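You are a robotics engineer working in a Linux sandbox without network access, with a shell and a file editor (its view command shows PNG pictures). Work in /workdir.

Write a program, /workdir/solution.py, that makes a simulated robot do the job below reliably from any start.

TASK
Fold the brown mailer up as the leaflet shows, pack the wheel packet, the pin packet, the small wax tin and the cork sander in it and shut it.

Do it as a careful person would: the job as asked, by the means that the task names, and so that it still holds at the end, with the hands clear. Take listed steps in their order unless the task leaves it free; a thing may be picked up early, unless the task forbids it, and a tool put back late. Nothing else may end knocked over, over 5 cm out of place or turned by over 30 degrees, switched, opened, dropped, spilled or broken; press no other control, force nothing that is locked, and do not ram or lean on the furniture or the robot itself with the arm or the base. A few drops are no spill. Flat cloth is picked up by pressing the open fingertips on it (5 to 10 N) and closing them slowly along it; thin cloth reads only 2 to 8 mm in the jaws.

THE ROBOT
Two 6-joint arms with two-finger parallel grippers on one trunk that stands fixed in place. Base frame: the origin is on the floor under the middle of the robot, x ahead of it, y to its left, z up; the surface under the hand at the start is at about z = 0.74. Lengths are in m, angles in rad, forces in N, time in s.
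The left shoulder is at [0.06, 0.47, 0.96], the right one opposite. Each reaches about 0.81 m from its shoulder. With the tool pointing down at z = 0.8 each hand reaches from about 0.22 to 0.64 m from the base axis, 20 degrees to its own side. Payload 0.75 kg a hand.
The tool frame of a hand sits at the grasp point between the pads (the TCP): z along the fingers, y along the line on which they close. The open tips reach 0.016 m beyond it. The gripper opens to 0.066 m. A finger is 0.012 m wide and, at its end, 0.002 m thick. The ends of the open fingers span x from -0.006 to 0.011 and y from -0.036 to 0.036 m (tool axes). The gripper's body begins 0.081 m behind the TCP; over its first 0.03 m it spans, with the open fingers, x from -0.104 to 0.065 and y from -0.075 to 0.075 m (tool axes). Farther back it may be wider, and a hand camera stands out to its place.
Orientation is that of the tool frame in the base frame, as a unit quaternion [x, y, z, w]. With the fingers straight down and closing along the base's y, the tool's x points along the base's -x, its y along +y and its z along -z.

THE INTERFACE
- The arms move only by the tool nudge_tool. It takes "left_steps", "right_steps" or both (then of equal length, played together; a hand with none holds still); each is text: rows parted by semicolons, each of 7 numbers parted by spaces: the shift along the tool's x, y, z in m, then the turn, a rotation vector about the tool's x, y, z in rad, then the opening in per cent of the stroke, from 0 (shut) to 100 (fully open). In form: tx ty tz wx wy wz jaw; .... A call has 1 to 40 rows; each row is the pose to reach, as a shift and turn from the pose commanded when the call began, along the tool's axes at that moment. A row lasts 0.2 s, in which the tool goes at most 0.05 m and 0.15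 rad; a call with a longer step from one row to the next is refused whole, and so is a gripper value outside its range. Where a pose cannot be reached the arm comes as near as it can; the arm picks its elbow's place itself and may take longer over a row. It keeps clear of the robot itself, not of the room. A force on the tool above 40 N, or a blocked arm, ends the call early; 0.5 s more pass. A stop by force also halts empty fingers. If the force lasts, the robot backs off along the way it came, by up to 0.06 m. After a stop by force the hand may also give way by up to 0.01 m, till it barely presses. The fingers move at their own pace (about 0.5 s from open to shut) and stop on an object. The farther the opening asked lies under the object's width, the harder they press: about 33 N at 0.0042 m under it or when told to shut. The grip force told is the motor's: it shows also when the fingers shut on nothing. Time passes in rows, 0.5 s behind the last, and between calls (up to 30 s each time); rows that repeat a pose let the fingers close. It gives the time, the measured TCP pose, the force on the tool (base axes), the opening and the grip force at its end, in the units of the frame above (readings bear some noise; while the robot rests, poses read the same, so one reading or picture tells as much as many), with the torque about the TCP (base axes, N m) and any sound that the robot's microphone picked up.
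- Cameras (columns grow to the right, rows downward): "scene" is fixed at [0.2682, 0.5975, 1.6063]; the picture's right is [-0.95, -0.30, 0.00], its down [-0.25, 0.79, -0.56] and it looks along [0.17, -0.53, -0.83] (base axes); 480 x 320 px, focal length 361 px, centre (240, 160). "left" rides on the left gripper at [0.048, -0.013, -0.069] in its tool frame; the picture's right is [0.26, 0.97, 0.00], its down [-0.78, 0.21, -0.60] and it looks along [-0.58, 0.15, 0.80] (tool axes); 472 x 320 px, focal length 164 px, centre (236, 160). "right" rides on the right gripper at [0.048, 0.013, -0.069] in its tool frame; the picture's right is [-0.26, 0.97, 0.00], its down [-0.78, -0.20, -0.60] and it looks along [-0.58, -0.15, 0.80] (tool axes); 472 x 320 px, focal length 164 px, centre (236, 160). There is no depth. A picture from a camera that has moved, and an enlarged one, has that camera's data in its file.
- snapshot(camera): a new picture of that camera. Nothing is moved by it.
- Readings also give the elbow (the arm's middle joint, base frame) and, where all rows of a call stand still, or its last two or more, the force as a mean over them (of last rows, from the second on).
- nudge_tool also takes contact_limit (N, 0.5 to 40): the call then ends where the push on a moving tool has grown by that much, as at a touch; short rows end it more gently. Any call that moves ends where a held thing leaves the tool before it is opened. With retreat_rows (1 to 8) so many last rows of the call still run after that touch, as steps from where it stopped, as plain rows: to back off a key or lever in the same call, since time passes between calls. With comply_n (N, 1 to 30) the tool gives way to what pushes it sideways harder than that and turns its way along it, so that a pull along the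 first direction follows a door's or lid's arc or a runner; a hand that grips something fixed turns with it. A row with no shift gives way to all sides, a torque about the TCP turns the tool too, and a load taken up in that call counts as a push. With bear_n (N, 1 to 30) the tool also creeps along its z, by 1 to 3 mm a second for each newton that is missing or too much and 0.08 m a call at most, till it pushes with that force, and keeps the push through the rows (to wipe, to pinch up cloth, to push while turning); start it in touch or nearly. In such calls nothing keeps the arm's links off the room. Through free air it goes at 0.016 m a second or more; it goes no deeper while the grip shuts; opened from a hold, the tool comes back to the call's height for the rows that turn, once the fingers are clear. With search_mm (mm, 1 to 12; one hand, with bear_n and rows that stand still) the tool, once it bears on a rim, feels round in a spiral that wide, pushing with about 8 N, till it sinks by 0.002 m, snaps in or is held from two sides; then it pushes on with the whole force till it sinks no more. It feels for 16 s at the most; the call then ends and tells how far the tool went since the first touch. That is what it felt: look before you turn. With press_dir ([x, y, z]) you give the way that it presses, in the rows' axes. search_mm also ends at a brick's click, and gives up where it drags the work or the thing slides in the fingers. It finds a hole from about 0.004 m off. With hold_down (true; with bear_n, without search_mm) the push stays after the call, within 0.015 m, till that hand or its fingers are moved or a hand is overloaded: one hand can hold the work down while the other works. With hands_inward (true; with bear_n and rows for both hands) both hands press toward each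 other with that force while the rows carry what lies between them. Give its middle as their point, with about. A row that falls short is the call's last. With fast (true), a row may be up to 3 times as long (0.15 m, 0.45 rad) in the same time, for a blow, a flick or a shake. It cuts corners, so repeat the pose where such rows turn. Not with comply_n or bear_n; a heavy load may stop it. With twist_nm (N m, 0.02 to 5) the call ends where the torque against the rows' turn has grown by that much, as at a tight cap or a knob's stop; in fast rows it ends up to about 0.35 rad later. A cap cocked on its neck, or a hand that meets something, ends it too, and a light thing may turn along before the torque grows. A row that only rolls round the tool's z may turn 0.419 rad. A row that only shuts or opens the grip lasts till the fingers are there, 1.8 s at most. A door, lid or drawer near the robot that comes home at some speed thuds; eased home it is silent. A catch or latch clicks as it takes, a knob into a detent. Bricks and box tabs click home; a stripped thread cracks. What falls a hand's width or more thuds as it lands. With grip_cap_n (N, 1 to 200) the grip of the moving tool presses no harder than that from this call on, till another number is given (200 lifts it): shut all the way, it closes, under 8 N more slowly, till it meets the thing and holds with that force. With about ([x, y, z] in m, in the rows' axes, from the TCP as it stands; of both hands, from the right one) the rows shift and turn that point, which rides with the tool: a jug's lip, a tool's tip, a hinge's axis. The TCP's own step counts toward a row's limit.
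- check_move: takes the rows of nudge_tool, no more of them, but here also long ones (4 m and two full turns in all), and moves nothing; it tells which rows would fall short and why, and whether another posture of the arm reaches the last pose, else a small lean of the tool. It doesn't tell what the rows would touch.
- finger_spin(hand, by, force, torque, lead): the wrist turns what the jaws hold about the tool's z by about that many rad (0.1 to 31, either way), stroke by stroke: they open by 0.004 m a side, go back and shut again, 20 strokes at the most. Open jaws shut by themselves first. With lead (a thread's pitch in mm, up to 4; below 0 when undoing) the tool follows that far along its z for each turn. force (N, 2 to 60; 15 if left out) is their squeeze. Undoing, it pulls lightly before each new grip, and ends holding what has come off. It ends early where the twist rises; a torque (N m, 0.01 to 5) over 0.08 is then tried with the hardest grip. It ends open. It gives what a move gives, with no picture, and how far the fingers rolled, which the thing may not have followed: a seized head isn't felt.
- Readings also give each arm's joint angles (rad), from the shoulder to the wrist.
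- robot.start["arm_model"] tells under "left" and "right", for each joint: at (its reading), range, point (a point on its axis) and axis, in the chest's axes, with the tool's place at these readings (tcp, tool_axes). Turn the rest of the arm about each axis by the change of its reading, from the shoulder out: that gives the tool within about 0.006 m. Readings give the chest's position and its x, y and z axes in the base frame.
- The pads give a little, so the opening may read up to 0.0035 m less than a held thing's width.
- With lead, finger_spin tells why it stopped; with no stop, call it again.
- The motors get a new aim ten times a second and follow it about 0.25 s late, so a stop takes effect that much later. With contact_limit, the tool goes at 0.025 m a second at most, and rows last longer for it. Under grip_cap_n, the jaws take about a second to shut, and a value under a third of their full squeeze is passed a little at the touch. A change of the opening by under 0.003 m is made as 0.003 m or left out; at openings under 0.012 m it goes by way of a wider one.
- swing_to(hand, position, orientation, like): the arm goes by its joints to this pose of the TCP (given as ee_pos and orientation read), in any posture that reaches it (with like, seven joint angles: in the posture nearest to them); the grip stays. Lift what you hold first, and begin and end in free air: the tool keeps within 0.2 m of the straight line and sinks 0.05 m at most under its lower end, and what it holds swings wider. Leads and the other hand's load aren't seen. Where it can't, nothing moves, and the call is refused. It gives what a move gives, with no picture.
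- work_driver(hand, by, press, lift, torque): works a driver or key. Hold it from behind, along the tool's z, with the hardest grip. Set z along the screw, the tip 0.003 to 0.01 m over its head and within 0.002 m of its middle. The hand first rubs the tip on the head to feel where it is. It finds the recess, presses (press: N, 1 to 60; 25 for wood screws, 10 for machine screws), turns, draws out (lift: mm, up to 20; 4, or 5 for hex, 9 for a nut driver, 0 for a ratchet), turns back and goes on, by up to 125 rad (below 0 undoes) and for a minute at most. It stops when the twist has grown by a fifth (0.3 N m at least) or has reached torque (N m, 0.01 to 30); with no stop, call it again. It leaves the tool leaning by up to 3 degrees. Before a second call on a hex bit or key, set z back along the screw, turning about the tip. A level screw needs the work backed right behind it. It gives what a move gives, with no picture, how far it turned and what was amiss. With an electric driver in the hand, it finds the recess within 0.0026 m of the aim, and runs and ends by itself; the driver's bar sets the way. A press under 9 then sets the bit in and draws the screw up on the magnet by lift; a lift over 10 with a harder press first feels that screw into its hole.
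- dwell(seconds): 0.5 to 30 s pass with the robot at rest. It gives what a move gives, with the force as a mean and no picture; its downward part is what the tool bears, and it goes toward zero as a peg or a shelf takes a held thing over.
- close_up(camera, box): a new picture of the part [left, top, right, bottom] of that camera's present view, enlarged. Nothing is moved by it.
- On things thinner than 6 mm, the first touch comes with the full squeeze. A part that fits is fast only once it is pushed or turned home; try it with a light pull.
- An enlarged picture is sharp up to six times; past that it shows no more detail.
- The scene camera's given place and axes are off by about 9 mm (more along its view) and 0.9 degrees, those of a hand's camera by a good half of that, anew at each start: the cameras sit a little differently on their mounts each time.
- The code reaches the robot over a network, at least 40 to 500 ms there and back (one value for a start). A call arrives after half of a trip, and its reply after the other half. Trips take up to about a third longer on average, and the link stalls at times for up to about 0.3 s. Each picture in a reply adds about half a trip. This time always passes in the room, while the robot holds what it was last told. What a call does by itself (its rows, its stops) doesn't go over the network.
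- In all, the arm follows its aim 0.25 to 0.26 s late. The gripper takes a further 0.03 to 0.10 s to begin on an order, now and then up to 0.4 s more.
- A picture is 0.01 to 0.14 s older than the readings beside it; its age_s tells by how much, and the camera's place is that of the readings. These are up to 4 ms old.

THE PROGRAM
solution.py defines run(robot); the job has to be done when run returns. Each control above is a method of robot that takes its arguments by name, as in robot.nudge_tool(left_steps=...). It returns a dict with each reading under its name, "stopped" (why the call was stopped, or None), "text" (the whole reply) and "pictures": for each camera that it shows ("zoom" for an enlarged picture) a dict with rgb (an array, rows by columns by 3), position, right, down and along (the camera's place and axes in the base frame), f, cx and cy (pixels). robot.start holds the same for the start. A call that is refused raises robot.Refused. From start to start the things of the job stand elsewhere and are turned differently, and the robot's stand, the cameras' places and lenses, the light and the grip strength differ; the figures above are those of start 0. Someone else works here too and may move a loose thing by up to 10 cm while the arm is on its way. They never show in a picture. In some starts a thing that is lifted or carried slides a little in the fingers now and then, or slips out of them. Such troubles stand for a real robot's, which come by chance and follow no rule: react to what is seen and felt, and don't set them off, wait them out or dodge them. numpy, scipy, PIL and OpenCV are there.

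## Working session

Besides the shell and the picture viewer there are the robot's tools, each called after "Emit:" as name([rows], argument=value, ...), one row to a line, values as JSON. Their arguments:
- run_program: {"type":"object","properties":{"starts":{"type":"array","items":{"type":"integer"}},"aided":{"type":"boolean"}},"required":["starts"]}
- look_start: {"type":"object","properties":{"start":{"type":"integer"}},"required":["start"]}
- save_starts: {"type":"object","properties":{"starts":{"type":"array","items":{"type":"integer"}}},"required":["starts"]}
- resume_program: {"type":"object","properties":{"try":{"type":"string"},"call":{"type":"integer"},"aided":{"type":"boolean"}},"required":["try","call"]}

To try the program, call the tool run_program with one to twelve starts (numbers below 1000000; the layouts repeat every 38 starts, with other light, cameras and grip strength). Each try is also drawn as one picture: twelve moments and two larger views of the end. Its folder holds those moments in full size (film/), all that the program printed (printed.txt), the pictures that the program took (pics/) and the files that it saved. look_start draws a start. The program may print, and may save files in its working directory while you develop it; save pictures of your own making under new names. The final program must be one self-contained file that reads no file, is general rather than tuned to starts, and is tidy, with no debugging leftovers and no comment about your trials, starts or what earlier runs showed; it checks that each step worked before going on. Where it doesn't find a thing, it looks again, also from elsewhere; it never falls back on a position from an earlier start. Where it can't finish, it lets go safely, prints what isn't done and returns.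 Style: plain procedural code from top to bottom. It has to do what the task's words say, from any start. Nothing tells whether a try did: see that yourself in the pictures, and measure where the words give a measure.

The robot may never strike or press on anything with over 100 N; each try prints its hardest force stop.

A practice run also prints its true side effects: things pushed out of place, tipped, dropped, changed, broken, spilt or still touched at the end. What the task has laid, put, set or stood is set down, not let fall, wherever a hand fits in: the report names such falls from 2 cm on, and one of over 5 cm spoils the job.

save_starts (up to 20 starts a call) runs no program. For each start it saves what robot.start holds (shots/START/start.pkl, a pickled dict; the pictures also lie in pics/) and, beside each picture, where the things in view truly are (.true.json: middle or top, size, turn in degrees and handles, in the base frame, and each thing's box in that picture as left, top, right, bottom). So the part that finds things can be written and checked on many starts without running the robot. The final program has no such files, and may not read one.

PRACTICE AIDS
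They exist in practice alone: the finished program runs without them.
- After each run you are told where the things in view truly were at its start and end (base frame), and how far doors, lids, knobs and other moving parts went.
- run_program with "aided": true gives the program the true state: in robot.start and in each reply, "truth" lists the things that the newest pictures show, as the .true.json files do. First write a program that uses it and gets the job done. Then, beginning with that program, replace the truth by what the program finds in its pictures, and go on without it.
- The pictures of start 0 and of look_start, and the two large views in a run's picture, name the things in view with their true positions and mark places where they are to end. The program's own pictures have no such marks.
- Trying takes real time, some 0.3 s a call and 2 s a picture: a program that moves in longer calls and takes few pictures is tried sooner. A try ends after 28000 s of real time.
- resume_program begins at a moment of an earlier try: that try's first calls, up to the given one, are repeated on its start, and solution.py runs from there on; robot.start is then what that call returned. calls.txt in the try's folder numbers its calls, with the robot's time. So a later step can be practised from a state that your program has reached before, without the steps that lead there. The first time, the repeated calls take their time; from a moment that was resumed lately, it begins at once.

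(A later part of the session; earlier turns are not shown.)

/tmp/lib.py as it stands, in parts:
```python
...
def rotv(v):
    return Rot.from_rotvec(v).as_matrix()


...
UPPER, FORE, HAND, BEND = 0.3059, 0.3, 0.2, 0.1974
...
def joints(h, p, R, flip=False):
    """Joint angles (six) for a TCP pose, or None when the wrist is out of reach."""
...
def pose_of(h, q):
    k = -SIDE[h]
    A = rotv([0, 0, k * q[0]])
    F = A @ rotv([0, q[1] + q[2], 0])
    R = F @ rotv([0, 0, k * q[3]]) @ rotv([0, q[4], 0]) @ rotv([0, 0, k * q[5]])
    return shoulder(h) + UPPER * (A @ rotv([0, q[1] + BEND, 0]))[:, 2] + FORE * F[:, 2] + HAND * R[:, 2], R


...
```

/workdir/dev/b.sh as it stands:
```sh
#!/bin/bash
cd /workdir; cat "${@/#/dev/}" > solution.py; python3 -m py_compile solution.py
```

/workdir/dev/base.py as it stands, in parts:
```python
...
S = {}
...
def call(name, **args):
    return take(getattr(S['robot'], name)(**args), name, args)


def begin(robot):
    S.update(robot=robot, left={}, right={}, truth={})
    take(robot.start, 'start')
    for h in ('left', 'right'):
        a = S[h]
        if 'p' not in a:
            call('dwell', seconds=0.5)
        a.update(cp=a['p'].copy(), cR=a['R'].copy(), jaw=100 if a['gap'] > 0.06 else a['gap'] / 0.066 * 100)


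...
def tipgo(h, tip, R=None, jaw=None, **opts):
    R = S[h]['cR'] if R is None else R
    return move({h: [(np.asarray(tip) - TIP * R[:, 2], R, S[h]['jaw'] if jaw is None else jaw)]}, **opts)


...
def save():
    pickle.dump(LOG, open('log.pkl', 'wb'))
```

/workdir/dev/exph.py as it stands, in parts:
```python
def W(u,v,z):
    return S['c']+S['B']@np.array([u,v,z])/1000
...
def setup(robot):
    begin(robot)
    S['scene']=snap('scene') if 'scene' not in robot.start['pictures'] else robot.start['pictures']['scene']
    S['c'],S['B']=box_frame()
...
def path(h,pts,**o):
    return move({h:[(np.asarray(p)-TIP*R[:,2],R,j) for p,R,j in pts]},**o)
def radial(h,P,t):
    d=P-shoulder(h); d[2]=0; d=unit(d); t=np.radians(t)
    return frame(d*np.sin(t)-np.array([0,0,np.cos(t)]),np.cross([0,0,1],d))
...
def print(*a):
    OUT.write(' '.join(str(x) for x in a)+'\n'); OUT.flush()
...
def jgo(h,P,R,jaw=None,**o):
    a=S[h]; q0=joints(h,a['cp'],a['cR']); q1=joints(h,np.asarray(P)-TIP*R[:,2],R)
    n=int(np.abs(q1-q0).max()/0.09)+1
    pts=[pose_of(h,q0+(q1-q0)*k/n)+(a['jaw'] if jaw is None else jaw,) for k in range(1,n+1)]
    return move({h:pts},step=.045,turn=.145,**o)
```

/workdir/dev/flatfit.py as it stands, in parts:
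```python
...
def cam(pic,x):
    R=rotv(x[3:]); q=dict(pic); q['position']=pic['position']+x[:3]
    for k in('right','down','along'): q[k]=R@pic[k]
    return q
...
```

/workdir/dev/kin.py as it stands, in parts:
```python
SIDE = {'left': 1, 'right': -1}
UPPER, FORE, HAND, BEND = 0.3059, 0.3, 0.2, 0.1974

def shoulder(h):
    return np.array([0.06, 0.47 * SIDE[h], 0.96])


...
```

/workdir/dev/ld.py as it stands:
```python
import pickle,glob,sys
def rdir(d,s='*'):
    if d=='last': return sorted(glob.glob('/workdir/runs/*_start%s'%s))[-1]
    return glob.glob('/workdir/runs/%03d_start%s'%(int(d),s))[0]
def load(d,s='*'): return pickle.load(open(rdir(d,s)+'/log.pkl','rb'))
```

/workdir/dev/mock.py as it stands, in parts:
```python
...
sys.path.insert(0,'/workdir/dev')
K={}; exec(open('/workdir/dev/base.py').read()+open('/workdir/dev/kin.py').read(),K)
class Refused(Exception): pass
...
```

View /tmp/v.png

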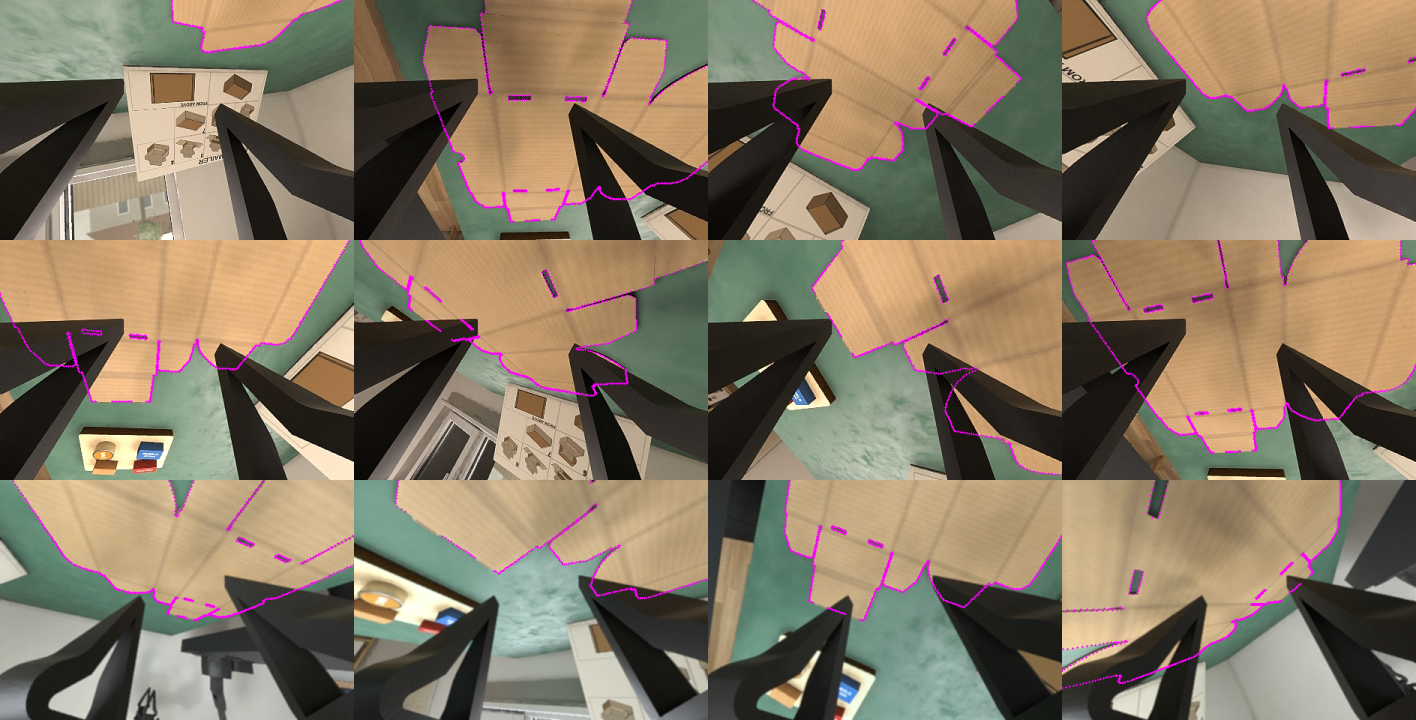

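```bash
cd /workdir; cat > /tmp/a.py <<'E'
import sys; sys.path.insert(0,'/tmp'); sys.path.insert(0,'/workdir/dev')
from flatfit import *
from scipy.optimize import least_squares
D=pickle.load(open('/tmp/cal.pkl','rb'))
def jac(h,q,off=0):
    p,R=pose_of(h,q); J=[]
    for e in np.eye(6):
        p1,R1=pose_of(h,q+e*1e-6); J.append(np.r_[(p1+off*R1[:,2]-p-off*R[:,2]),Rot.from_matrix(R1@R.T).as_rotvec()]/1e-6)
    return np.array(J).T
def grav(h,q):
    g=-jac(h,q,-.11)[2]*1.0   # hand mass ~1kg
    up=np.sin(q[1]+BEND); fo=np.sin(q[1]+q[2])
    g[1]+=0.8*.2*up+0.9*(.306*up+.17*fo); g[2]+=.9*.17*fo
    return g
for st in D:
  for h in('left','right'):
    rows=[r for r in D[st] if r['h']==h and r['k']>200 and r['med']<.3]
    for r in rows:
        r['qq']=joints(h,r['p'],r['R']); r['g']=grav(h,r['qq']); r['true']=cam(r['pic'],r['x'])
    def res(x,mode):
        out=[]
        for r in rows:
            dq=x[:6]+(x[12:18]*r['g'] if mode>0 else 0)+(x[18:24]*np.tanh(r['g']/.03) if mode>1 else 0)
            p0,R0=pose_of(h,r['qq']); p1,R1=pose_of(h,r['qq']+dq)
            cp=p1+R1@(R0.T@(r['pic']['position']-p0)+x[6:9]); Rc=R1@rotv(x[9:12])@R0.T
            out.append(np.r_[(cp-r['true']['position'])/.001,Rot.from_matrix(Rc@rotv(r['x'][3:]).T).as_rotvec()/.004])
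        return np.r_[np.ravel(out),x[:6]/.05,x[6:9]/.005,x[9:12]/.01,x[12:]/.03]
    for mode in(0,1,2):
        s=least_squares(res,np.zeros(24),args=(mode,),loss='soft_l1'); e=s.fun[:-24].reshape(-1,6)
        print(st,h,mode,len(rows),'rms mm',np.round(e[:,:3].std(0),1),'deg',np.round(e[:,3:].std(0)*.23,2),'off',np.round(np.degrees(s.x[:6]),1),'cam',np.round(s.x[6:9]*1e3,1),np.round(np.degrees(s.x[9:12]),1),*(['g',np.round(np.degrees(s.x[13:17]),1)] if mode else []),*(['b',np.round(np.degrees(s.x[19:23]),1)] if mode>1 else []))
# lag
for st in (0,36):
  L=load(10,st)
  for h in('left','right'):
    prev=None;E=[];F=[]
    for n,a,r in L:
        if n=='nudge_tool' and h+'_steps' in a:
            qc=joints(h,*r['cmd'][h]); R=Rot.from_quat(r[h+'_orientation']).as_matrix(); qm=joints(h,np.array(r[h+'_ee_pos']),R)
            if prev is not None and qm is not None: E.append(np.r_[qc-qm,qc-prev]); F.append(jac(h,qm).T@np.r_[r[h+'_ft_force'],r[h+'_wrist_torque']])
            prev=qc
    E=np.array(E);F=np.array(F)
    up=[np.median(E[E[:,6+j]>.05,j]) if (E[:,6+j]>.05).any() else 0 for j in range(6)]; dn=[np.median(E[E[:,6+j]<-.05,j]) if (E[:,6+j]<-.05).any() else 0 for j in range(6)]
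    print(st,h,'lag+',np.round(up,4),'lag-',np.round(dn,4),'K',np.round([np.polyfit(E[:,j],F[:,j],1)[0] for j in range(6)],1))
E
python3 /tmp/a.py
```

```text
0 left 0 23 rms mm [0.6 0.8 0.6] deg [0.12 0.17 0.11] off [ 1.2 -1.   1.3 -1.6 -2.3 -2. ] cam [ 1.3 -1.  -7.1] [ 0.3 -0.3  0.1]
0 left 1 23 rms mm [0.7 0.8 0.5] deg [0.13 0.16 0.09] off [ 1.2 -1.2  1.4 -1.6 -2.3 -2. ] cam [ 1.3 -1.  -6.8] [ 0.3 -0.3  0.1] g [ 0.2 -0.5  1.8  0.6]
0 left 2 23 rms mm [0.7 0.8 0.5] deg [0.14 0.16 0.07] off [ 1.2 -1.   1.1 -1.6 -2.2 -2. ] cam [ 1.3 -1.  -6.6] [ 0.3 -0.3  0.1] g [ 0.3 -0.6  0.1 -0.1] b [-0.3  0.4  0.2  0.1]
0 right 0 12 rms mm [0.5 1.4 0.6] deg [0.17 0.08 0.18] off [ 1.1  1.4 -1.5 -4.7  2.  -1.5] cam [ 0.9 -1.3  3.8] [ 0.1  0.6 -0. ]
0 right 1 12 rms mm [0.5 1.4 0.4] deg [0.18 0.1  0.17] off [ 1.1  2.  -1.2 -4.6  2.  -1.5] cam [ 0.8 -1.4  3.6] [ 0.1  0.7 -0. ] g [-0.5 -0.6 -0.6  0.3]
0 right 2 12 rms mm [0.5 1.4 0.4] deg [0.21 0.11 0.12] off [ 1.1  1.5 -0.8 -4.8  1.9 -1.5] cam [ 0.8 -1.3  3.4] [ 0.1  0.6 -0. ] g [-0.5 -0.8 -0.  -0.1] b [ 0.5 -0.3 -0.3  0.2]
36 left 0 23 rms mm [1.5 1.  1.1] deg [0.22 0.25 0.14] off [ 2.2  1.5 -1.6 -7.1  1.9  1. ] cam [-6.2  5.1  7.8] [ 0.2 -0.3 -0.1]
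36 left 1 23 rms mm [1.4 1.  0.9] deg [0.21 0.28 0.13] off [ 2.1  1.9 -1.6 -7.1  1.9  0.9] cam [-6.1  5.1  7.4] [ 0.2 -0.3 -0.1] g [-0.5 -0.2  0.1  0.3]
36 left 2 23 rms mm [1.4 1.  0.9] deg [0.21 0.27 0.13] off [ 2.1  1.4 -1.2 -7.1  1.9  1. ] cam [-6.1  5.1  7.6] [ 0.2 -0.3 -0.1] g [-0.4 -0.4  0.  -0.1] b [ 0.5 -0.4  0.   0.1]
36 right 0 13 rms mm [0.6 1.4 0.4] deg [0.26 0.09 0.17] off [-0.5 -0.9  1.6  1.8 -1.6  0.6] cam [ 6.7 -2.8  4.9] [0.1 0.  0.1]
36 right 1 13 rms mm [0.6 1.4 0.4] deg [0.26 0.08 0.17] off [-0.5 -0.8  1.4  1.8 -1.6  0.6] cam [ 6.6 -2.8  4.8] [ 0.1 -0.   0.1] g [-0.2  0.6  0.3  0.6]
36 right 2 13 rms mm [0.7 1.4 0.4] deg [0.24 0.06 0.14] off [-0.5 -0.7  1.1  1.8 -1.7  0.6] cam [ 6.5 -2.9  5.3] [ 0.1 -0.   0.1] g [-0.   0.5  0.1  0.1] b [-0.2  0.4  0.1  0.3]
0 left lag+ [ 0.0024  0.0097  0.0091 -0.0006  0.0035  0.0101] lag- [-0.0017 -0.0274 -0.0043 -0.0137 -0.0083 -0.0017] K [  0.4 -38.3 -73.3  -1.3  24.8  -0.1]
0 right lag+ [0.0025 0.0107 0.0108 0.0126 0.0021 0.0039] lag- [-0.004  -0.0343 -0.0087  0.0024 -0.0074 -0.0075] K [ 71.8 -30.8 -82.7  11.5  40.1   0.5]
36 left lag+ [ 0.0024  0.0154  0.0087 -0.0001  0.0045  0.0056] lag- [-0.0023 -0.0184 -0.0103 -0.0063 -0.0082 -0.0033] K [-12.3 -34.9 -89.3   2.1  27.7   0.2]
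36 right lag+ [0.0036 0.0064 0.0082 0.0203 0.0044 0.0014] lag- [-0.0033 -0.0397 -0.009   0.0106 -0.0083 -0.0091] K [-53.3 -38.7 -85.7  -1.1 -11.2  -0.4]
```

```bash
cd /workdir
cat >> dev/kin.py <<'E'


def jacobian(h, q):
    """Rows: TCP shift and turn (base axes) for a turn of each joint."""
    p, R = pose_of(h, q)
    J = np.zeros((6, 6))
    for j in range(6):
        p1, R1 = pose_of(h, q + 1e-6 * np.eye(6)[j])
        M = R1 @ R.T
        J[:, j] = np.r_[p1 - p, M[2, 1], M[0, 2], M[1, 0]] / 1e-6
    return J
E
cat > dev/exp.py <<'E'
def run(robot):
    setup(robot)
    try:
        for h,P,t in [('left',[.3,.42,.74],0),('left',W(0,100,0),0),('right',W(80,0,0),25),('right',[.45,-.45,.74],0)]:
            P=np.array(P); R=radial(h,P,t); jgo(h,P+[0,0,.15],R,0)
            for z in (.06,.07,.072,.074,.076,.078,.08,.085,.09,.085,.08,.075,.07,.06): 
                tipgo(h,P+[0,0,z],R); 
            call('dwell',seconds=2);call('dwell',seconds=4);call('dwell',seconds=8)
            z=.03; tipgo(h,P+[0,0,z],R)
            while S[h]['f'][2]<20 and z>-.05:
                z-=.003; tipgo(h,P+[0,0,z],R)
            call('dwell',seconds=2);call('dwell',seconds=4)
            for k in range(10): z+=.003; tipgo(h,P+[0,0,z],R)
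            tipgo(h,P+[0,0,.15],R)
            if h=='left': jgo(h,[.3,.5,.95],radial(h,np.array([.3,.5,.95]),0))
    finally:
        save()
E
dev/b.sh base.py kin.py exph.py exp.py; python3 dev/mock.py 36 | tail -1; python3 dev/sheet.py /workdir/runs/010_start0 '*zoom' 6:14 4 .75
```

```text
ok 36 238 calls 317 s
/workdir/runs/010_start0 8
```

Emit:
run_program(starts=[36], aided=true)

```text
start 36: the program ran to its end; ended at 267 s after 192 calls; force stops 0; side effects: none; picture: runs/011_start36/film.png
truly, at the start (base frame, m): brown mailer middle [0.33, 0.13, 0.741], turned -84.0 degrees; wheel packet middle [0.423, -0.206, 0.765], turned -6.0 degrees; brown mailer inside top [0.334, 0.13, 0.743], turned -84.0 degrees; pin packet middle [0.421, -0.278, 0.765], turned 7.0 degrees; small wax tin middle [0.329, -0.206, 0.765], turned -90.0 degrees; cork sander middle [0.329, -0.278, 0.765], turned -12.0 degrees; goods board middle [0.375, -0.24, 0.748], turned -90.0 degrees; brown mailer right outer wall middle [0.343, 0.008, 0.741], turned to -0.0 degrees (shut 90.0, open 0.0); brown mailer right back ear middle [0.426, 0.024, 0.741], turned to 0.0 degrees (shut 90.0, open 0.0); brown mailer back wall middle [0.416, 0.139, 0.741], turned to -0.0 degrees (shut 90.0, open 0.0); brown mailer right wall top middle [0.346, -0.024, 0.741], turned to 0.0 degrees (shut 90.0, open 0.0); brown mailer right front ear middle [0.258, 0.007, 0.741], turned to -0.0 degrees (shut 90.0, open 0.0); brown mailer front wall middle [0.246, 0.121, 0.741], turned to 0.0 degrees (shut 90.0, open 0.0); brown mailer right inner wall middle [0.35, -0.056, 0.741], turned to 0.0 degrees (shut 90.0, open 0.0); brown mailer right lid wing middle [0.51, 0.045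, 0.741], turned to 0.0 degrees (shut 90.0, open 0.0); brown mailer lid middle [0.499, 0.147, 0.741], turned to -0.0 degrees (shut 90.0, open 0.0)
truly, at the end (base frame, m): brown mailer middle [0.33, 0.134, 0.742], turned -84.0 degrees; wheel packet middle [0.423, -0.206, 0.765], turned -6.0 degrees; brown mailer inside top [0.334, 0.135, 0.743], turned -84.0 degrees; pin packet middle [0.421, -0.278, 0.765], turned 7.0 degrees; cork sander middle [0.329, -0.278, 0.765], turned -12.0 degrees; goods board middle [0.375, -0.24, 0.748], turned -90.0 degrees; brown mailer left inner wall middle [0.31, 0.32, 0.742], turned to -0.0 degrees (shut 90.0, open 0.0); brown mailer left wall top middle [0.313, 0.288, 0.742], turned to -0.0 degrees (shut 90.0, open 0.0); brown mailer left outer wall middle [0.317, 0.256, 0.742], turned to 0.0 degrees (shut 90.0, open 0.0); brown mailer left back ear middle [0.401, 0.258, 0.742], turned to 0.1 degrees (shut 90.0, open 0.0); brown mailer left front ear middle [0.234, 0.24, 0.742], turned to 0.0 degrees (shut 90.0, open 0.0); brown mailer left lid wing middle [0.488, 0.255, 0.742], turned to 0.1 degrees (shut 90.0, open 0.0); brown mailer right inner wall middle [0.35, -0.051, 0.742], turned to -0.0 degrees (shut 90.0, open 0.0); brown mailer back wall middle [0.415, 0.144, 0.742], turned to 0.0 degrees (shut 90.0, open 0.0); brown mailer front wall middle [0.245, 0.125, 0.742], turned to 0.0 degrees (shut 90.0, open 0.0)
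truly, parts that move: brown mailer right outer wall turns from 90 (shut) to 0 (open) degrees: -0 at the start, -0 to 0.1 on the way, 0.1 at the end; brown mailer right back ear turns from 90 (shut) to 0 (open) degrees: 0 at the start, 0 to 0.1 on the way, 0.1 at the end; brown mailer back wall turns from 90 (shut) to 0 (open) degrees: -0 at the start, -0 to -0 on the way, 0 at the end; brown mailer right wall top turns from 90 (shut) to 0 (open) degrees: 0 at the start, 0 to 0 on the way, -0 at the end; brown mailer right front ear turns from 90 (shut) to 0 (open) degrees: -0 at the start, -0 to 0.1 on the way, 0.1 at the end; brown mailer front wall turns from 90 (shut) to 0 (open) degrees: 0 at the start, 0 to 0 on the way, 0 at the end; brown mailer right inner wall turns from 90 (shut) to 0 (open) degrees: 0 at the start, 0 to 0 on the way, -0 at the end; brown mailer right lid wing turns from 90 (shut) to 0 (open) degrees: 0 at the start, 0 to 0.1 on the way, 0.1 at the end
```

```bash
cd /workdir; cp /tmp/v.png /tmp/v2.png; cat dev/base.py dev/kin.py dev/model.py > /tmp/lib.py; cat > dev/plot.py <<'E'
import numpy as np,cv2
def plot(panels,cols=3,w=460,h=260,fn='/tmp/v.png'):
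    ims=[]
    for title,series in panels:
        im=np.full((h,w,3),255,np.uint8); X=np.concatenate([s[0] for s in series]);Y=np.concatenate([s[1] for s in series])
        x0,x1,y0,y1=X.min(),X.max()+1e-9,Y.min(),Y.max()+1e-9
        f=lambda x,y:(int(10+(x-x0)/(x1-x0)*(w-20)),int(h-10-(y-y0)/(y1-y0)*(h-35)))
        cv2.line(im,f(x0,0),f(x1,0),(200,200,200));cv2.line(im,f(0,y0),f(0,y1),(200,200,200))
        for s,c in zip(series,[(255,0,0),(0,0,255),(0,150,0),(0,0,0),(255,0,255),(0,170,255)]*5):
            p=[f(x,y) for x,y in zip(*s[:2])]
            if len(s)<3: cv2.polylines(im,[np.array(p)],False,c)
            for q in p: cv2.circle(im,q,2,c,-1)
        cv2.putText(im,'%s x[%.3g,%.3g] y[%.3g,%.3g]'%(title,x0,x1,y0,y1),(4,14),0,.45,(0,0,0)); cv2.rectangle(im,(0,0),(w-1,h-1),(0,0,0)); ims.append(im)
    while len(ims)%cols: ims.append(np.full((h,w,3),255,np.uint8))
    cv2.imwrite(fn,np.vstack([np.hstack(ims[i:i+cols]) for i in range(0,len(ims),cols)]))
E
cat > /tmp/a.py <<'E'
import sys; sys.path.insert(0,'/tmp'); sys.path.insert(0,'/workdir/dev')
from ld import *
from lib import *
from plot import plot
L=load('last'); segs=[];cur=None
for n,a,r in L[1:]:
    if n=='nudge_tool':
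        h='left' if 'left_steps' in a else 'right'; cmd=r['cmd'][h]
        if a[h+'_steps'].count(';')>4: cur=[];segs.append(cur); continue
    if h+'_ee_pos' not in r or cur is None: continue
    qc=joints(h,*cmd); R=Rot.from_quat(r[h+'_orientation']).as_matrix(); qm=joints(h,np.array(r[h+'_ee_pos']),R)
    cur.append(np.r_[qc-qm,-jacobian(h,qm).T@np.r_[r[h+'_ft_force'],r[h+'_wrist_torque']],cmd[0][2],r[h+'_ee_pos'][2],r[h+'_ft_force'][2],r['t']])
segs=[np.array(s) for s in segs if len(s)>10]
plot([('q%d lag vs tau'%j,[(s[:,j],s[:,6+j]) for s in segs]) for j in(1,2,4)]+[('zc vs z',[(s[:,12],s[:,13]) for s in segs]),('zc vs Fz',[(s[:,12],s[:,14]) for s in segs]),('t vs lag1',[(s[:,15]-s[0,15],s[:,1]) for s in segs])])
E
python3 /tmp/a.py
```

```text
(no output)
```

View /tmp/v.png

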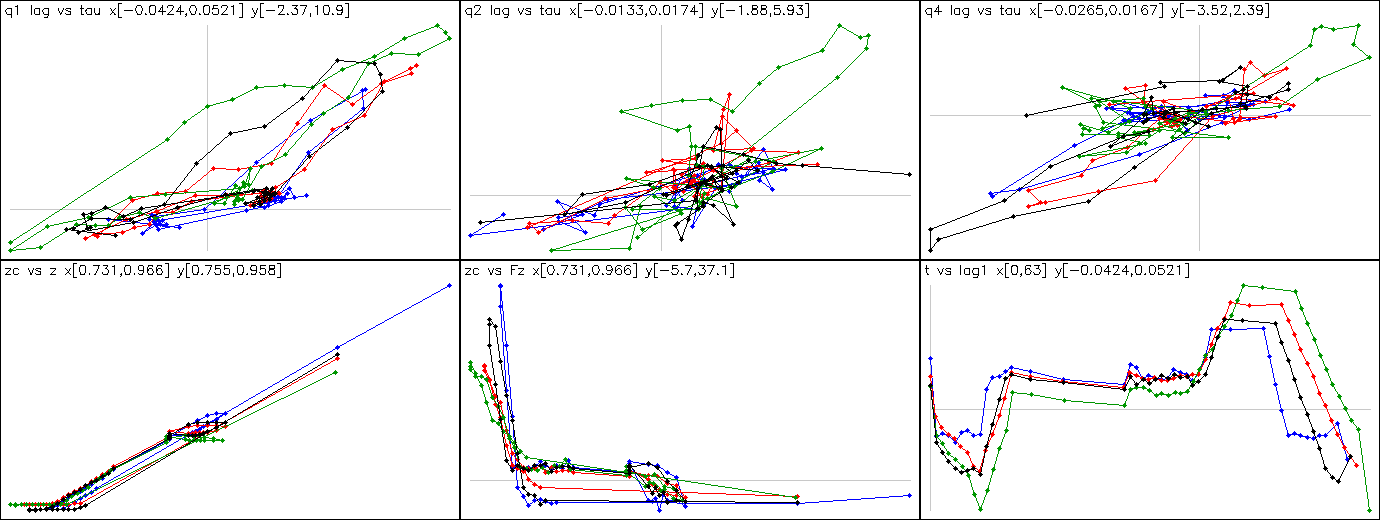

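View /tmp/v2.png

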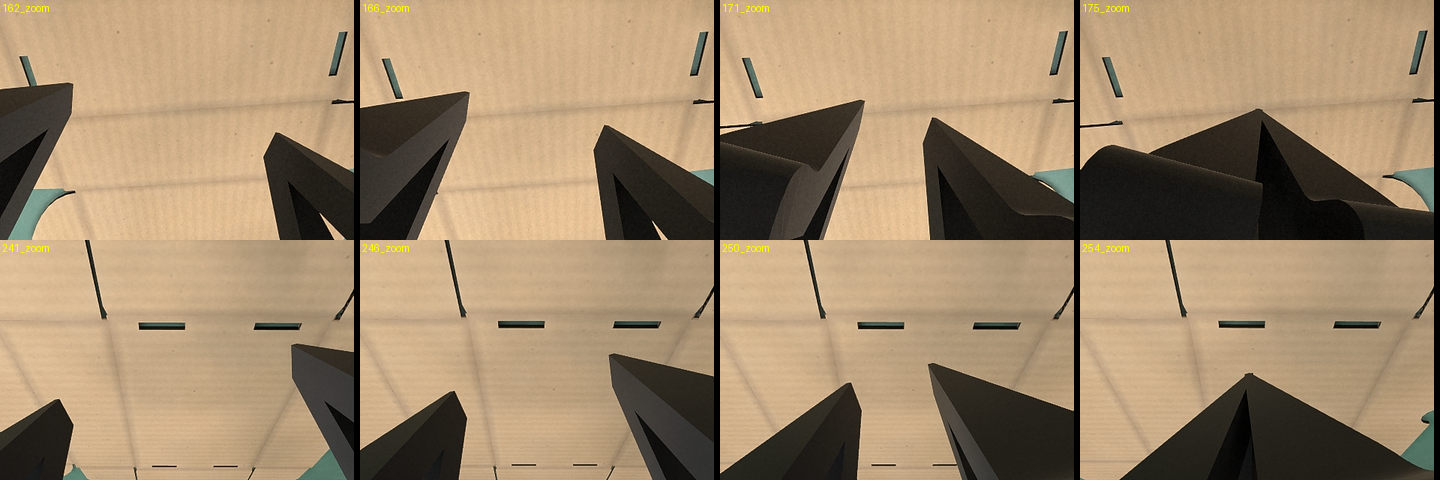

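```bash
cd /workdir; cat >> dev/kin.py <<'E'


def weight(q):
    """Gravity's moment on each joint, in kg m."""
    upper, fore = np.sin(q[1] + BEND), np.sin(q[1] + q[2])
    wrist = 0.09 * (np.cos(q[1] + q[2]) * np.cos(q[3]) * np.sin(q[4]) + fore * np.cos(q[4]))
    elbow = 0.453 * fore + wrist
    return np.array([0, 0.741 * upper + elbow, elbow, 0,
                     0.09 * (np.cos(q[1] + q[2]) * np.cos(q[3]) * np.cos(q[4]) - fore * np.sin(q[4])) * 0
                     + 0.09 * (np.cos(q[1] + q[2]) * np.sin(q[4]) + fore * np.cos(q[3]) * np.cos(q[4])), 0])
E
cat dev/base.py dev/kin.py dev/model.py > /tmp/lib.py
cat > /tmp/a.py <<'E'
import sys; sys.path.insert(0,'/tmp'); sys.path.insert(0,'/workdir/dev')
from ld import *
from lib import *
from plot import plot
out=[]
for run,st in ((10,0),(10,36)):
  L=load(run,st)
  for h in('left','right'):
    prev=None;E=[]
    for n,a,r in L:
        if n=='nudge_tool' and h+'_steps' in a:
            qc=joints(h,*r['cmd'][h]); R=Rot.from_quat(r[h+'_orientation']).as_matrix(); qm=joints(h,np.array(r[h+'_ee_pos']),R)
            if prev is not None and qm is not None: E.append(np.r_[qc-qm,qm-prev,weight(qm),len(E)])
            prev=qm
    out.append(np.array(E))
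P=[]
for j in range(6):
    P.append(('q%d'%j,[(E[abs(E[:,6+j])>.012,12+j if j in(1,2,4) else 18],E[abs(E[:,6+j])>.012,j],0) for E in out]))
    for E in out:
        m=abs(E[:,6+j])>.012; s=np.sign(E[m,6+j]); g=E[m,12+j]
        A=np.stack([s,s*abs(g),g,0*g+1],1); x=np.linalg.lstsq(A,E[m,j],rcond=1e-6)[0]; print(j,np.round(x*1000,1),'%.1f'%(1000*np.std(A@x-E[m,j])),end=' | ')
    print()
plot(P)
E
python3 /tmp/a.py
```

```text
0 [1.5 0.  0.  1. ] 3.8 | 0 [ 3.1  0.   0.  -0.7] 1.1 | 0 [1.9 0.  0.  0.8] 3.4 | 0 [ 3.9  0.   0.  -0.3] 1.4 | 
1 [ 17.1   2.6 -20.2   7.3] 4.8 | 1 [  9.   13.1 -26.3  14.1] 5.5 | 1 [ 18.6  -1.8 -20.3  15. ] 6.1 | 1 [ 23.9  -0.3 -53.7  40.1] 3.2 | 
2 [ -7.3  40.8  49.6 -16.7] 8.1 | 2 [ -2.4  31.  129.6 -57.8] 7.9 | 2 [ 18.1 -20.5  32.3 -14.4] 6.9 | 2 [ 30.  -50.1  35.6 -14.8] 8.7 | 
3 [ 4.5  0.   0.  -9.7] 7.8 | 3 [4.4 0.  0.  8.3] 3.2 | 3 [ 4.4  0.   0.  -5.3] 7.6 | 3 [ 2.8  0.   0.  14.6] 4.8 | 
4 [  5.7  19.3 -33.7  -3.1] 4.8 | 4 [   5.    12.6 -286.    -0.6] 5.9 | 4 [  5.4   2.6 -53.3  -2.3] 5.4 | 4 [  6.9 -46.1 105.7  -4. ] 5.1 | 
5 [5.2 0.  0.  5.5] 7.8 | 5 [ 4.9  0.   0.  -2. ] 2.9 | 5 [4.7 0.  0.  3.3] 7.0 | 5 [ 3.6  0.   0.  -5.1] 5.4 | 
```

View /tmp/v.png

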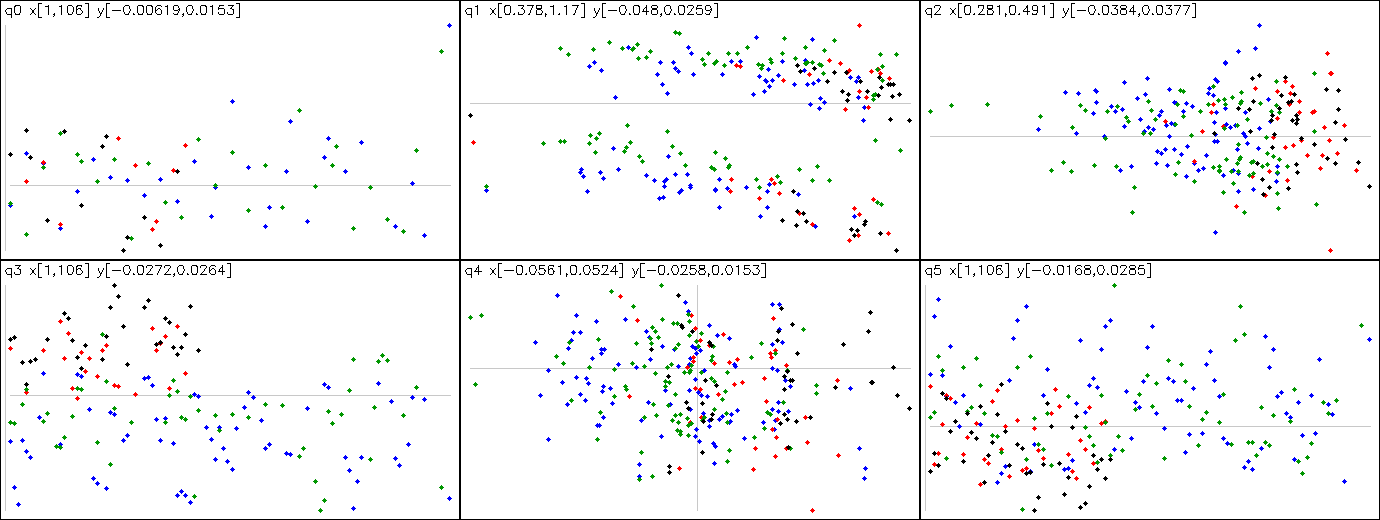

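```bash
cd /workdir; cat > /tmp/a.py <<'E'
import sys; sys.path.insert(0,'/tmp'); sys.path.insert(0,'/workdir/dev')
from ld import *
import lib
from lib import *
from scipy.optimize import least_squares
for run,st in ((10,0),(10,36)):
  L=load(run,st)
  for h in('left','right'):
    rows=[(np.delete(r[h+'_joint angles'],2),np.array(r[h+'_ee_pos']),Rot.from_quat(r[h+'_orientation']).as_matrix()) for n,a,r in L if n=='nudge_tool' and h+'_steps' in a]
    def res(x):
        lib.UPPER,lib.FORE,lib.HAND,lib.BEND=x[:4]
        o=[]
        for q,p,R in rows:
            p1,R1=pose_of(h,q+np.r_[x[7],0,x[8:12]]); o.append(np.r_[(p1+x[4:7]-p)*1000,Rot.from_matrix(R1@R.T).as_rotvec()*300])
        return np.ravel(o)
    s=least_squares(res,[.3059,.3,.2,.1974,0,0,0,0,0,0,0,0]); print(h,s.x,s.fun.reshape(-1,6).std(0))
E
python3 /tmp/a.py
```

```text
left [ 0.3059  0.3     0.1999  0.196  -0.0002 -0.0001  0.0001 -0.0003  0.     -0.0003 -0.0004  0.0006] [0.2601 0.2828 0.3112 0.3029 0.3831 0.3609]
right [ 0.3058  0.2998  0.2     0.1961 -0.0003  0.0003 -0.     -0.0009 -0.001  -0.0002  0.0005  0.0002] [0.3336 0.2225 0.397  0.4366 0.3932 0.343 ]
left [ 0.3059  0.3     0.1998  0.1965 -0.0003  0.0001  0.0001 -0.0002 -0.0004 -0.0002 -0.0002  0.0007] [0.2736 0.2359 0.3237 0.3748 0.3321 0.3346]
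right [ 0.3058  0.2998  0.1998  0.1963  0.0001  0.0001  0.0002 -0.0001  0.0004 -0.0005 -0.0009  0.0015] [0.2934 0.275  0.3738 0.3182 0.3255 0.3282]
```

```bash
cd /workdir; cat > dev/head.py <<'E'
import numpy as np
import cv2
from scipy.ndimage import map_coordinates
from scipy.spatial.transform import Rotation as Rot


def unit(v):
    v = np.asarray(v, float)
    return v / np.linalg.norm(v)


def rotv(v):
    return cv2.Rodrigues(np.asarray(v, float).reshape(3, 1))[0]


def turn_of(R):
    return Rot.from_matrix(R).as_rotvec()


def frame(z, y):
    """Tool axes with the fingers along z, closing as nearly as may be along y."""
    z = unit(z)
    y = unit(np.asarray(y, float) - z * np.dot(y, z))
    return np.column_stack([np.cross(y, z), y, z])
E
python3 - <<'E'
s=open('/workdir/dev/kin.py').read()
s=s.replace("0.3059, 0.3, 0.2, 0.1974","0.3059, 0.2999, 0.1999, 0.1962")
s=s[:s.index("def weight")]+'''def weight(q):
    """Gravity's moment on the shoulder, in kg m."""
    return 0.741 * np.sin(q[1] + BEND) + 0.453 * np.sin(q[1] + q[2]) + 0.09 * np.sin(q[1] + q[2] + q[4] * np.cos(q[3]))
'''
open('/workdir/dev/kin.py','w').write(s)
E
cat > dev/arm.py <<'E'


TIP = 0.016
UP = np.array([0, 0, 1.0])
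STIFF = np.array([250.0, 265, 227, 30, 100, 30])
S = {}


class Trouble(Exception):
    pass


def note_readings(r):
    for h in SIDE:
        if h + '_ee_pos' in r:
            a = S[h]
            a['p'] = np.array(r[h + '_ee_pos'])
            a['R'] = Rot.from_quat(r[h + '_orientation']).as_matrix()
            a['q'] = np.delete(r[h + '_joint angles'], 2)
            a['q'][:3] += np.linalg.lstsq(jacobian(h, a['q'])[:3, :3], a['p'] - pose_of(h, a['q'])[0], rcond=0.05)[0]
            a['f'] = np.array(r.get(h + '_mean force', r[h + '_ft_force']))
            a['gap'] = r[h + '_finger_gap']
    return r


def call(name, **args):
    return note_readings(getattr(S['robot'], name)(**args))


def tip_pose(h, q):
    """Where the fingertips truly are at these joint readings."""
    p, R = pose_of(h, q + S[h]['off'])
    return p + TIP * R[:, 2], R


def tip(h):
    return tip_pose(h, S[h]['q'])[0]


def aim(h):
    return tip_pose(h, S[h]['want'])


def reading_for(h, P, R):
    q = joints(h, P - TIP * R[:, 2], R)
    return None if q is None else q - S[h]['off']


def lag(h, q, way):
    """How far the command must lead each joint as it moves this way (-1 to 1) against its friction."""
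    g = weight(q)
    friction = np.array([0.003, 0.012 + 0.009 * g, 0.009, 0.0045, 0.006, 0.0045])
    trim = S[h]['trim']
    return way * friction + np.array([0, 0.01 - 0.02 * g, 0, 0, -0.002, 0]) + np.where(way > 0, trim[0], trim[1]) * np.abs(way)


def anchor(h):
    """Give the arm an absolute command where it stands, so that its commanded pose is known."""
    a = S[h]
    call('swing_to', hand=h, position=[float(x) for x in a['p']], orientation=[float(x) for x in Rot.from_matrix(a['R']).as_quat()])
    a['cmd'] = a['p0'], a['R0'] = a.get('p0'), a.get('R0')


def begin(robot):
    S['robot'] = robot
    for h in SIDE:
        S[h] = dict(off=np.zeros(6), mount=np.zeros(6), way=np.zeros(6), trim=np.zeros((2, 6)), push=np.zeros(3))
    note_readings(robot.start)
    call('dwell', seconds=0.5)
    for h in SIDE:
        a = S[h]
        a['cmd'] = a['p'], a['R']
        call('swing_to', hand=h, position=a['p'].tolist(), orientation=Rot.from_matrix(a['R']).as_quat().tolist())
        a['want'] = a['q'].copy()
        a['jaw'] = min(100.0, round(a['gap'] / 0.066 * 100 + 0.4))


def line(h, points, step=0.03, turn=0.1):
    """Joint rows that take the fingertips straight through points, each (place, axes, opening)."""
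    p, R = aim(h)
    rows = []
    for p1, R1, jaw in points:
        w = turn_of(R.T @ R1)
        n = max(1, int(np.ceil(max(np.linalg.norm(p1 - p) / step, np.linalg.norm(w) / turn) - 1e-6)))
        for k in range(1, n + 1):
            q = reading_for(h, p + (p1 - p) * k / n, R @ rotv(w * k / n))
            if q is None:
                raise Trouble('the %s arm cannot reach %s' % (h, np.round(p1, 3)))
            rows.append((q, jaw))
        p, R = p1, R1
    return rows


def sweep(h, q1, jaw, q0=None):
    """Joint rows that turn all joints evenly to q1."""
    q0 = S[h]['want'] if q0 is None else q0
    n = int(max(np.abs(q1 - q0).max() / 0.1, np.abs((q1 - q0)[[1, 2, 4]].sum()) / 0.1,
                np.linalg.norm(pose_of(h, q1)[0] - pose_of(h, q0)[0]) / 0.035)) + 1
    return [(q0 + (q1 - q0) * k / n, jaw) for k in range(1, n + 1)]


def play(rows, push=None, learn=False, **options):
    """Play joint rows of one or both arms; push is the force that a hand is to exert from now on."""
    n = max(len(v) for v in rows.values())
    poses = {}
    for h, v in rows.items():
        a = S[h]
        a['push'] = np.asarray((push or {}).get(h, np.zeros(3)), float)
        last, poses[h] = a['q'], []
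        for q, jaw in v + [v[-1]] * (n - len(v)):
            a['way'] = np.clip(a['way'] + (q - last) / 0.0015, -1, 1)
            lead = lag(h, q, a['way'])
            if a['push'].any():
                lead = lead + jacobian(h, q)[:3].T @ a['push'] / STIFF
            poses[h].append(pose_of(h, q + lead) + (jaw,))
            last = q
    steps = {h: [] for h in rows}
    for k in range(n):
        before = {h: steps[h][-1] if k else S[h]['cmd'] for h in rows}
        w = {h: turn_of(before[h][1].T @ poses[h][k][1]) for h in rows}
        m = int(max(max(np.linalg.norm(poses[h][k][0] - before[h][0]) / 0.048, np.linalg.norm(w[h]) / 0.145) for h in rows)) + 1
        for h in rows:
            p, R = before[h][:2]
            steps[h] += [(p + (poses[h][k][0] - p) * i / m, R @ rotv(w[h] * i / m), poses[h][k][2]) for i in range(1, m + 1)]
    start = {h: S[h]['q'] for h in rows}
    k = 0
    while k < len(steps[h]):
        end = min(k + 40, len(steps[h]))
        for h in rows:
            while any(np.linalg.norm(turn_of(S[h]['cmd'][1].T @ R)) > 2.8 for _, R, _ in steps[h][k:end]):
                end -= 1
        text = {}
        for h in rows:
            p0, R0 = S[h]['cmd']
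            text[h + '_steps'] = ';'.join(' '.join('%.6f' % x for x in [*(R0.T @ (p - p0)), *turn_of(R0.T @ R), jaw])
                                          for p, R, jaw in steps[h][k:end])
            S[h]['cmd'], S[h]['jaw'] = steps[h][end - 1][:2], steps[h][end - 1][2]
        r = call('nudge_tool', **text, **options)
        if r['stopped'] or 'out of reach' in r['text']:
            for h in rows:
                a = S[h]
                a['cmd'], a['want'], a['way'] = (a['p'], a['R']), a['q'].copy(), np.zeros(6)
            print('move cut short:', r['stopped'] or r['text'].split('\n')[-1])
            return False
        k = end
    for h, v in rows.items():
        a = S[h]
        a['want'] = v[-1][0]
        if learn:
            moved = (np.abs(a['way']) > 0.99) & ((a['q'] - start[h]) * a['way'] > 0.004)
            miss = np.clip(a['want'] - a['q'], -0.01, 0.01) * moved
            a['trim'] += 0.6 * np.array([miss * (a['way'] > 0), miss * (a['way'] < 0)])
    return True


def go(h, P, R=None, jaw=None, step=0.03, turn=0.1, push=None, **options):
    point = np.asarray(P, float), aim(h)[1] if R is None else R, S[h]['jaw'] if jaw is None else jaw
    return play({h: line(h, [point], step, turn)}, push=None if push is None else {h: push}, **options)


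def swing(h, P, R, jaw=None):
    q = reading_for(h, np.asarray(P, float), R)
    if q is None:
        raise Trouble('the %s arm cannot reach %s' % (h, np.round(P, 3)))
    return play({h: sweep(h, q, S[h]['jaw'] if jaw is None else jaw)}, learn=True)
E
python3 - <<'E'
s=open('/workdir/dev/arm.py').read()
a=s.index("def anchor"); b=s.index("def begin")
open('/workdir/dev/arm.py','w').write(s[:a]+s[b:])
E
cat > dev/dbg.py <<'E'


# ---- development helpers ----
import pickle
np.set_printoptions(precision=4, suppress=True, linewidth=160)
LOG=[]; TR={}; SEEN=[]
OUT=open('out.txt','w')
def print(*a):
    OUT.write(' '.join(str(x) for x in a)+'\n'); OUT.flush()
SHORT={'front wall':'front','back wall':'back','lid':'lid','tuck flap':'flap'}
for _s,_t in(('left','L'),('right','R')):
    SHORT.update({_s+' outer wall':'outer'+_t,_s+' wall top':'top'+_t,_s+' inner wall':'inner'+_t,_s+' front ear':'earF'+_t,_s+' back ear':'earB'+_t,_s+' lid wing':'wing'+_t})
def _truth(r):
    if 'truth' in r:
        SEEN.clear()
        for t in r['truth']:
            n=t['name'].replace('brown mailer ',''); n=SHORT.get(n,n); TR[n]=t; SEEN.append(n)
def call(name, **args):
    r=note_readings(getattr(S['robot'], name)(**args)); _truth(r); S['t']=r.get('t',S.get('t',0))
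    r['state']={h:{k:np.copy(S[h][k]) for k in('off','mount','way','q','want') if k in S[h]} for h in SIDE}
    LOG.append((name,args,r))
    for l in r['text'].split('\n'):
        if 'sound' in l or 'click' in l or 'heard' in l: print('   SOUND',l)
    return r
def save(): pickle.dump(LOG,open('log.pkl','wb'))
def tangles(names=None):
    return ' '.join('%s=%.0f'%(n,TR[n]['now']) for n in sorted(SEEN) if 'now' in TR[n] and (abs(TR[n]['now'])>.7 if names is None else n in names))
def tframe():
    m=TR['brown mailer']; return np.array([m['centre'][0],m['centre'][1],.74]),rotv([0,0,np.radians(m['yaw'])])
def rep(tag,h='left'):
    m=TR.get('brown mailer'); B=S['B']
    print('#%d'%len(LOG),tag,h[0],np.round(B.T@(tip(h)-S['c'])*1000,1),'F',np.round(B.T@S[h]['f']),'g%.1f'%(S[h]['gap']*1000),*(['| box',np.round(B.T@(np.array(m['centre'])-S['c'])*1000),m['yaw'],m['tilt'],tangles()] if m else []))
E
cat > dev/exph.py <<'E'


def W(u,v,z): return S['c']+S['B']@np.array([u,v,z])/1000
def D(u,v,z): return S['B']@np.array([u,v,z],float)
def tl(d,t):
    t=np.radians(t); return unit(D(d[0],d[1],0))*np.sin(t)-np.array([0,0,np.cos(t)])
def best(h,p,z,y):
    c=[]
    for s in (1,-1):
        R=frame(z,s*np.asarray(y)); q=reading_for(h,p,R)
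        if q is not None: c.append((abs(q[5]),s,R))
    return min(c)[2]
def radial(h,P,t,spin=0):
    d=P-shoulder(h); d[2]=0; d=unit(d); t=np.radians(t)
    return frame(d*np.sin(t)-np.array([0,0,np.cos(t)]),np.cross([0,0,1],d))@rotv([0,0,spin])
def project(pic, P):
    d = np.asarray(P) - pic['position']
    z = d @ pic['along']
    return np.stack([pic['cx'] + pic['f'] * (d @ pic['right']) / z, pic['cy'] + pic['f'] * (d @ pic['down']) / z], -1)
def snap(c): return call('snapshot', camera=c)['pictures'][c]
def zoom(c, box): return call('close_up', camera=c, box=[float(b) for b in box])['pictures']['zoom']
def scenezoom(P, half=45):
    c = np.clip(project(S['scene'], P), [half, half / 1.5], [480 - half, 320 - half / 1.5])
    return zoom('scene', [c[0] - half, c[1] - half / 1.5, c[0] + half, c[1] + half / 1.5])
def setup(robot):
    _truth(robot.start); begin(robot)
    S['scene']=robot.start['pictures']['scene'] if 'scene' in robot.start['pictures'] else snap('scene')
    S['c'],S['B']=tframe()
    S['left']['off']=np.radians([2.2,1.5,-1.6,-7.1,1.9,1.0]); S['right']['off']=np.radians([-.5,-.9,1.6,1.8,-1.6,.6])
E
cat > dev/exp.py <<'E'
def run(robot):
    setup(robot)
    try:
        def err(h,tag): print(tag,np.round((tip(h)-aim(h)[0])*1000,1),np.round((S[h]['want']-S[h]['q'])*1000),np.round(S[h]['way'],1))
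        P=W(60,0,3); R=radial('right',P,30)
        RL=best('left',W(-230,0,0),tl((1,0),35),D(1,0,0))
        swing('left',W(-230,0,120),RL,0); err('left','l')
        swing('right',P+UP*.12,R,0); err('right','r')
        for h in SIDE:
            p=aim(h)[0]
            for d in [(0,0,-50),(0,0,-30),(30,0,-30),(30,30,-30),(0,0,-30),(0,0,-25),(0,0,-30),(5,0,-30),(0,0,-80)]:
                go(h,p+D(*d)/1000,step=.01,learn=True); err(h,d)
        go('right',P+UP*.012,step=.01,learn=True);rep('over','right')
        go('right',P+UP*.003,step=.003);rep('on','right')
        go('right',P+UP*.003,push=[0,0,-12]);rep('hold','right')
        S['c'],S['B']=tframe()
        go('left',W(-228,0,10),step=.01,learn=True); rep('over')
        for z in (4,2,0,-1): go('left',W(-228,0,z),step=.003); rep('down')
        go('left',W(-216,0,0),step=.002); rep('push')
        go('left',W(-210,0,0),step=.002); rep('push'); snap('left')
        go('left',W(-208,0,5),step=.002); rep('lift')
        go('left',W(-204,0,15),step=.003); rep('lift'); snap('left'); scenezoom(W(-100,0,30))
        if TR['outerL']['now']+TR['innerL']['now']<1: return
        go('left',W(-140,0,12),step=.01); rep('under'); scenezoom(W(-100,0,30))
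        for a in (45,70,90,110,130):
            r=45; t=np.radians(a)
            go('left',W(-93.3-r*np.cos(t)-3*np.sin(t),0,r*np.sin(t)-3*np.cos(t)),best('left',W(-100,0,0),tl((1,0),max(45,a-20) if a<70 else 55),D(1,0,0)) ,step=.006); rep('arc%d'%a)
            scenezoom(W(-100,0,30))
            go('left',W(-150,0,15),step=.01); rep(' back'); call('dwell',seconds=3); rep(' back')
        scenezoom(W(-100,0,30))
    finally:
        save()
E
sed -i "s#open('/workdir/dev/base.py').read()#open('/workdir/dev/head.py').read()#" dev/mock.py
dev/b.sh head.py kin.py arm.py model.py dbg.py exph.py exp.py; python3 dev/mock.py 36 | tail
```

```text
ok 36 61 calls 91 s
```

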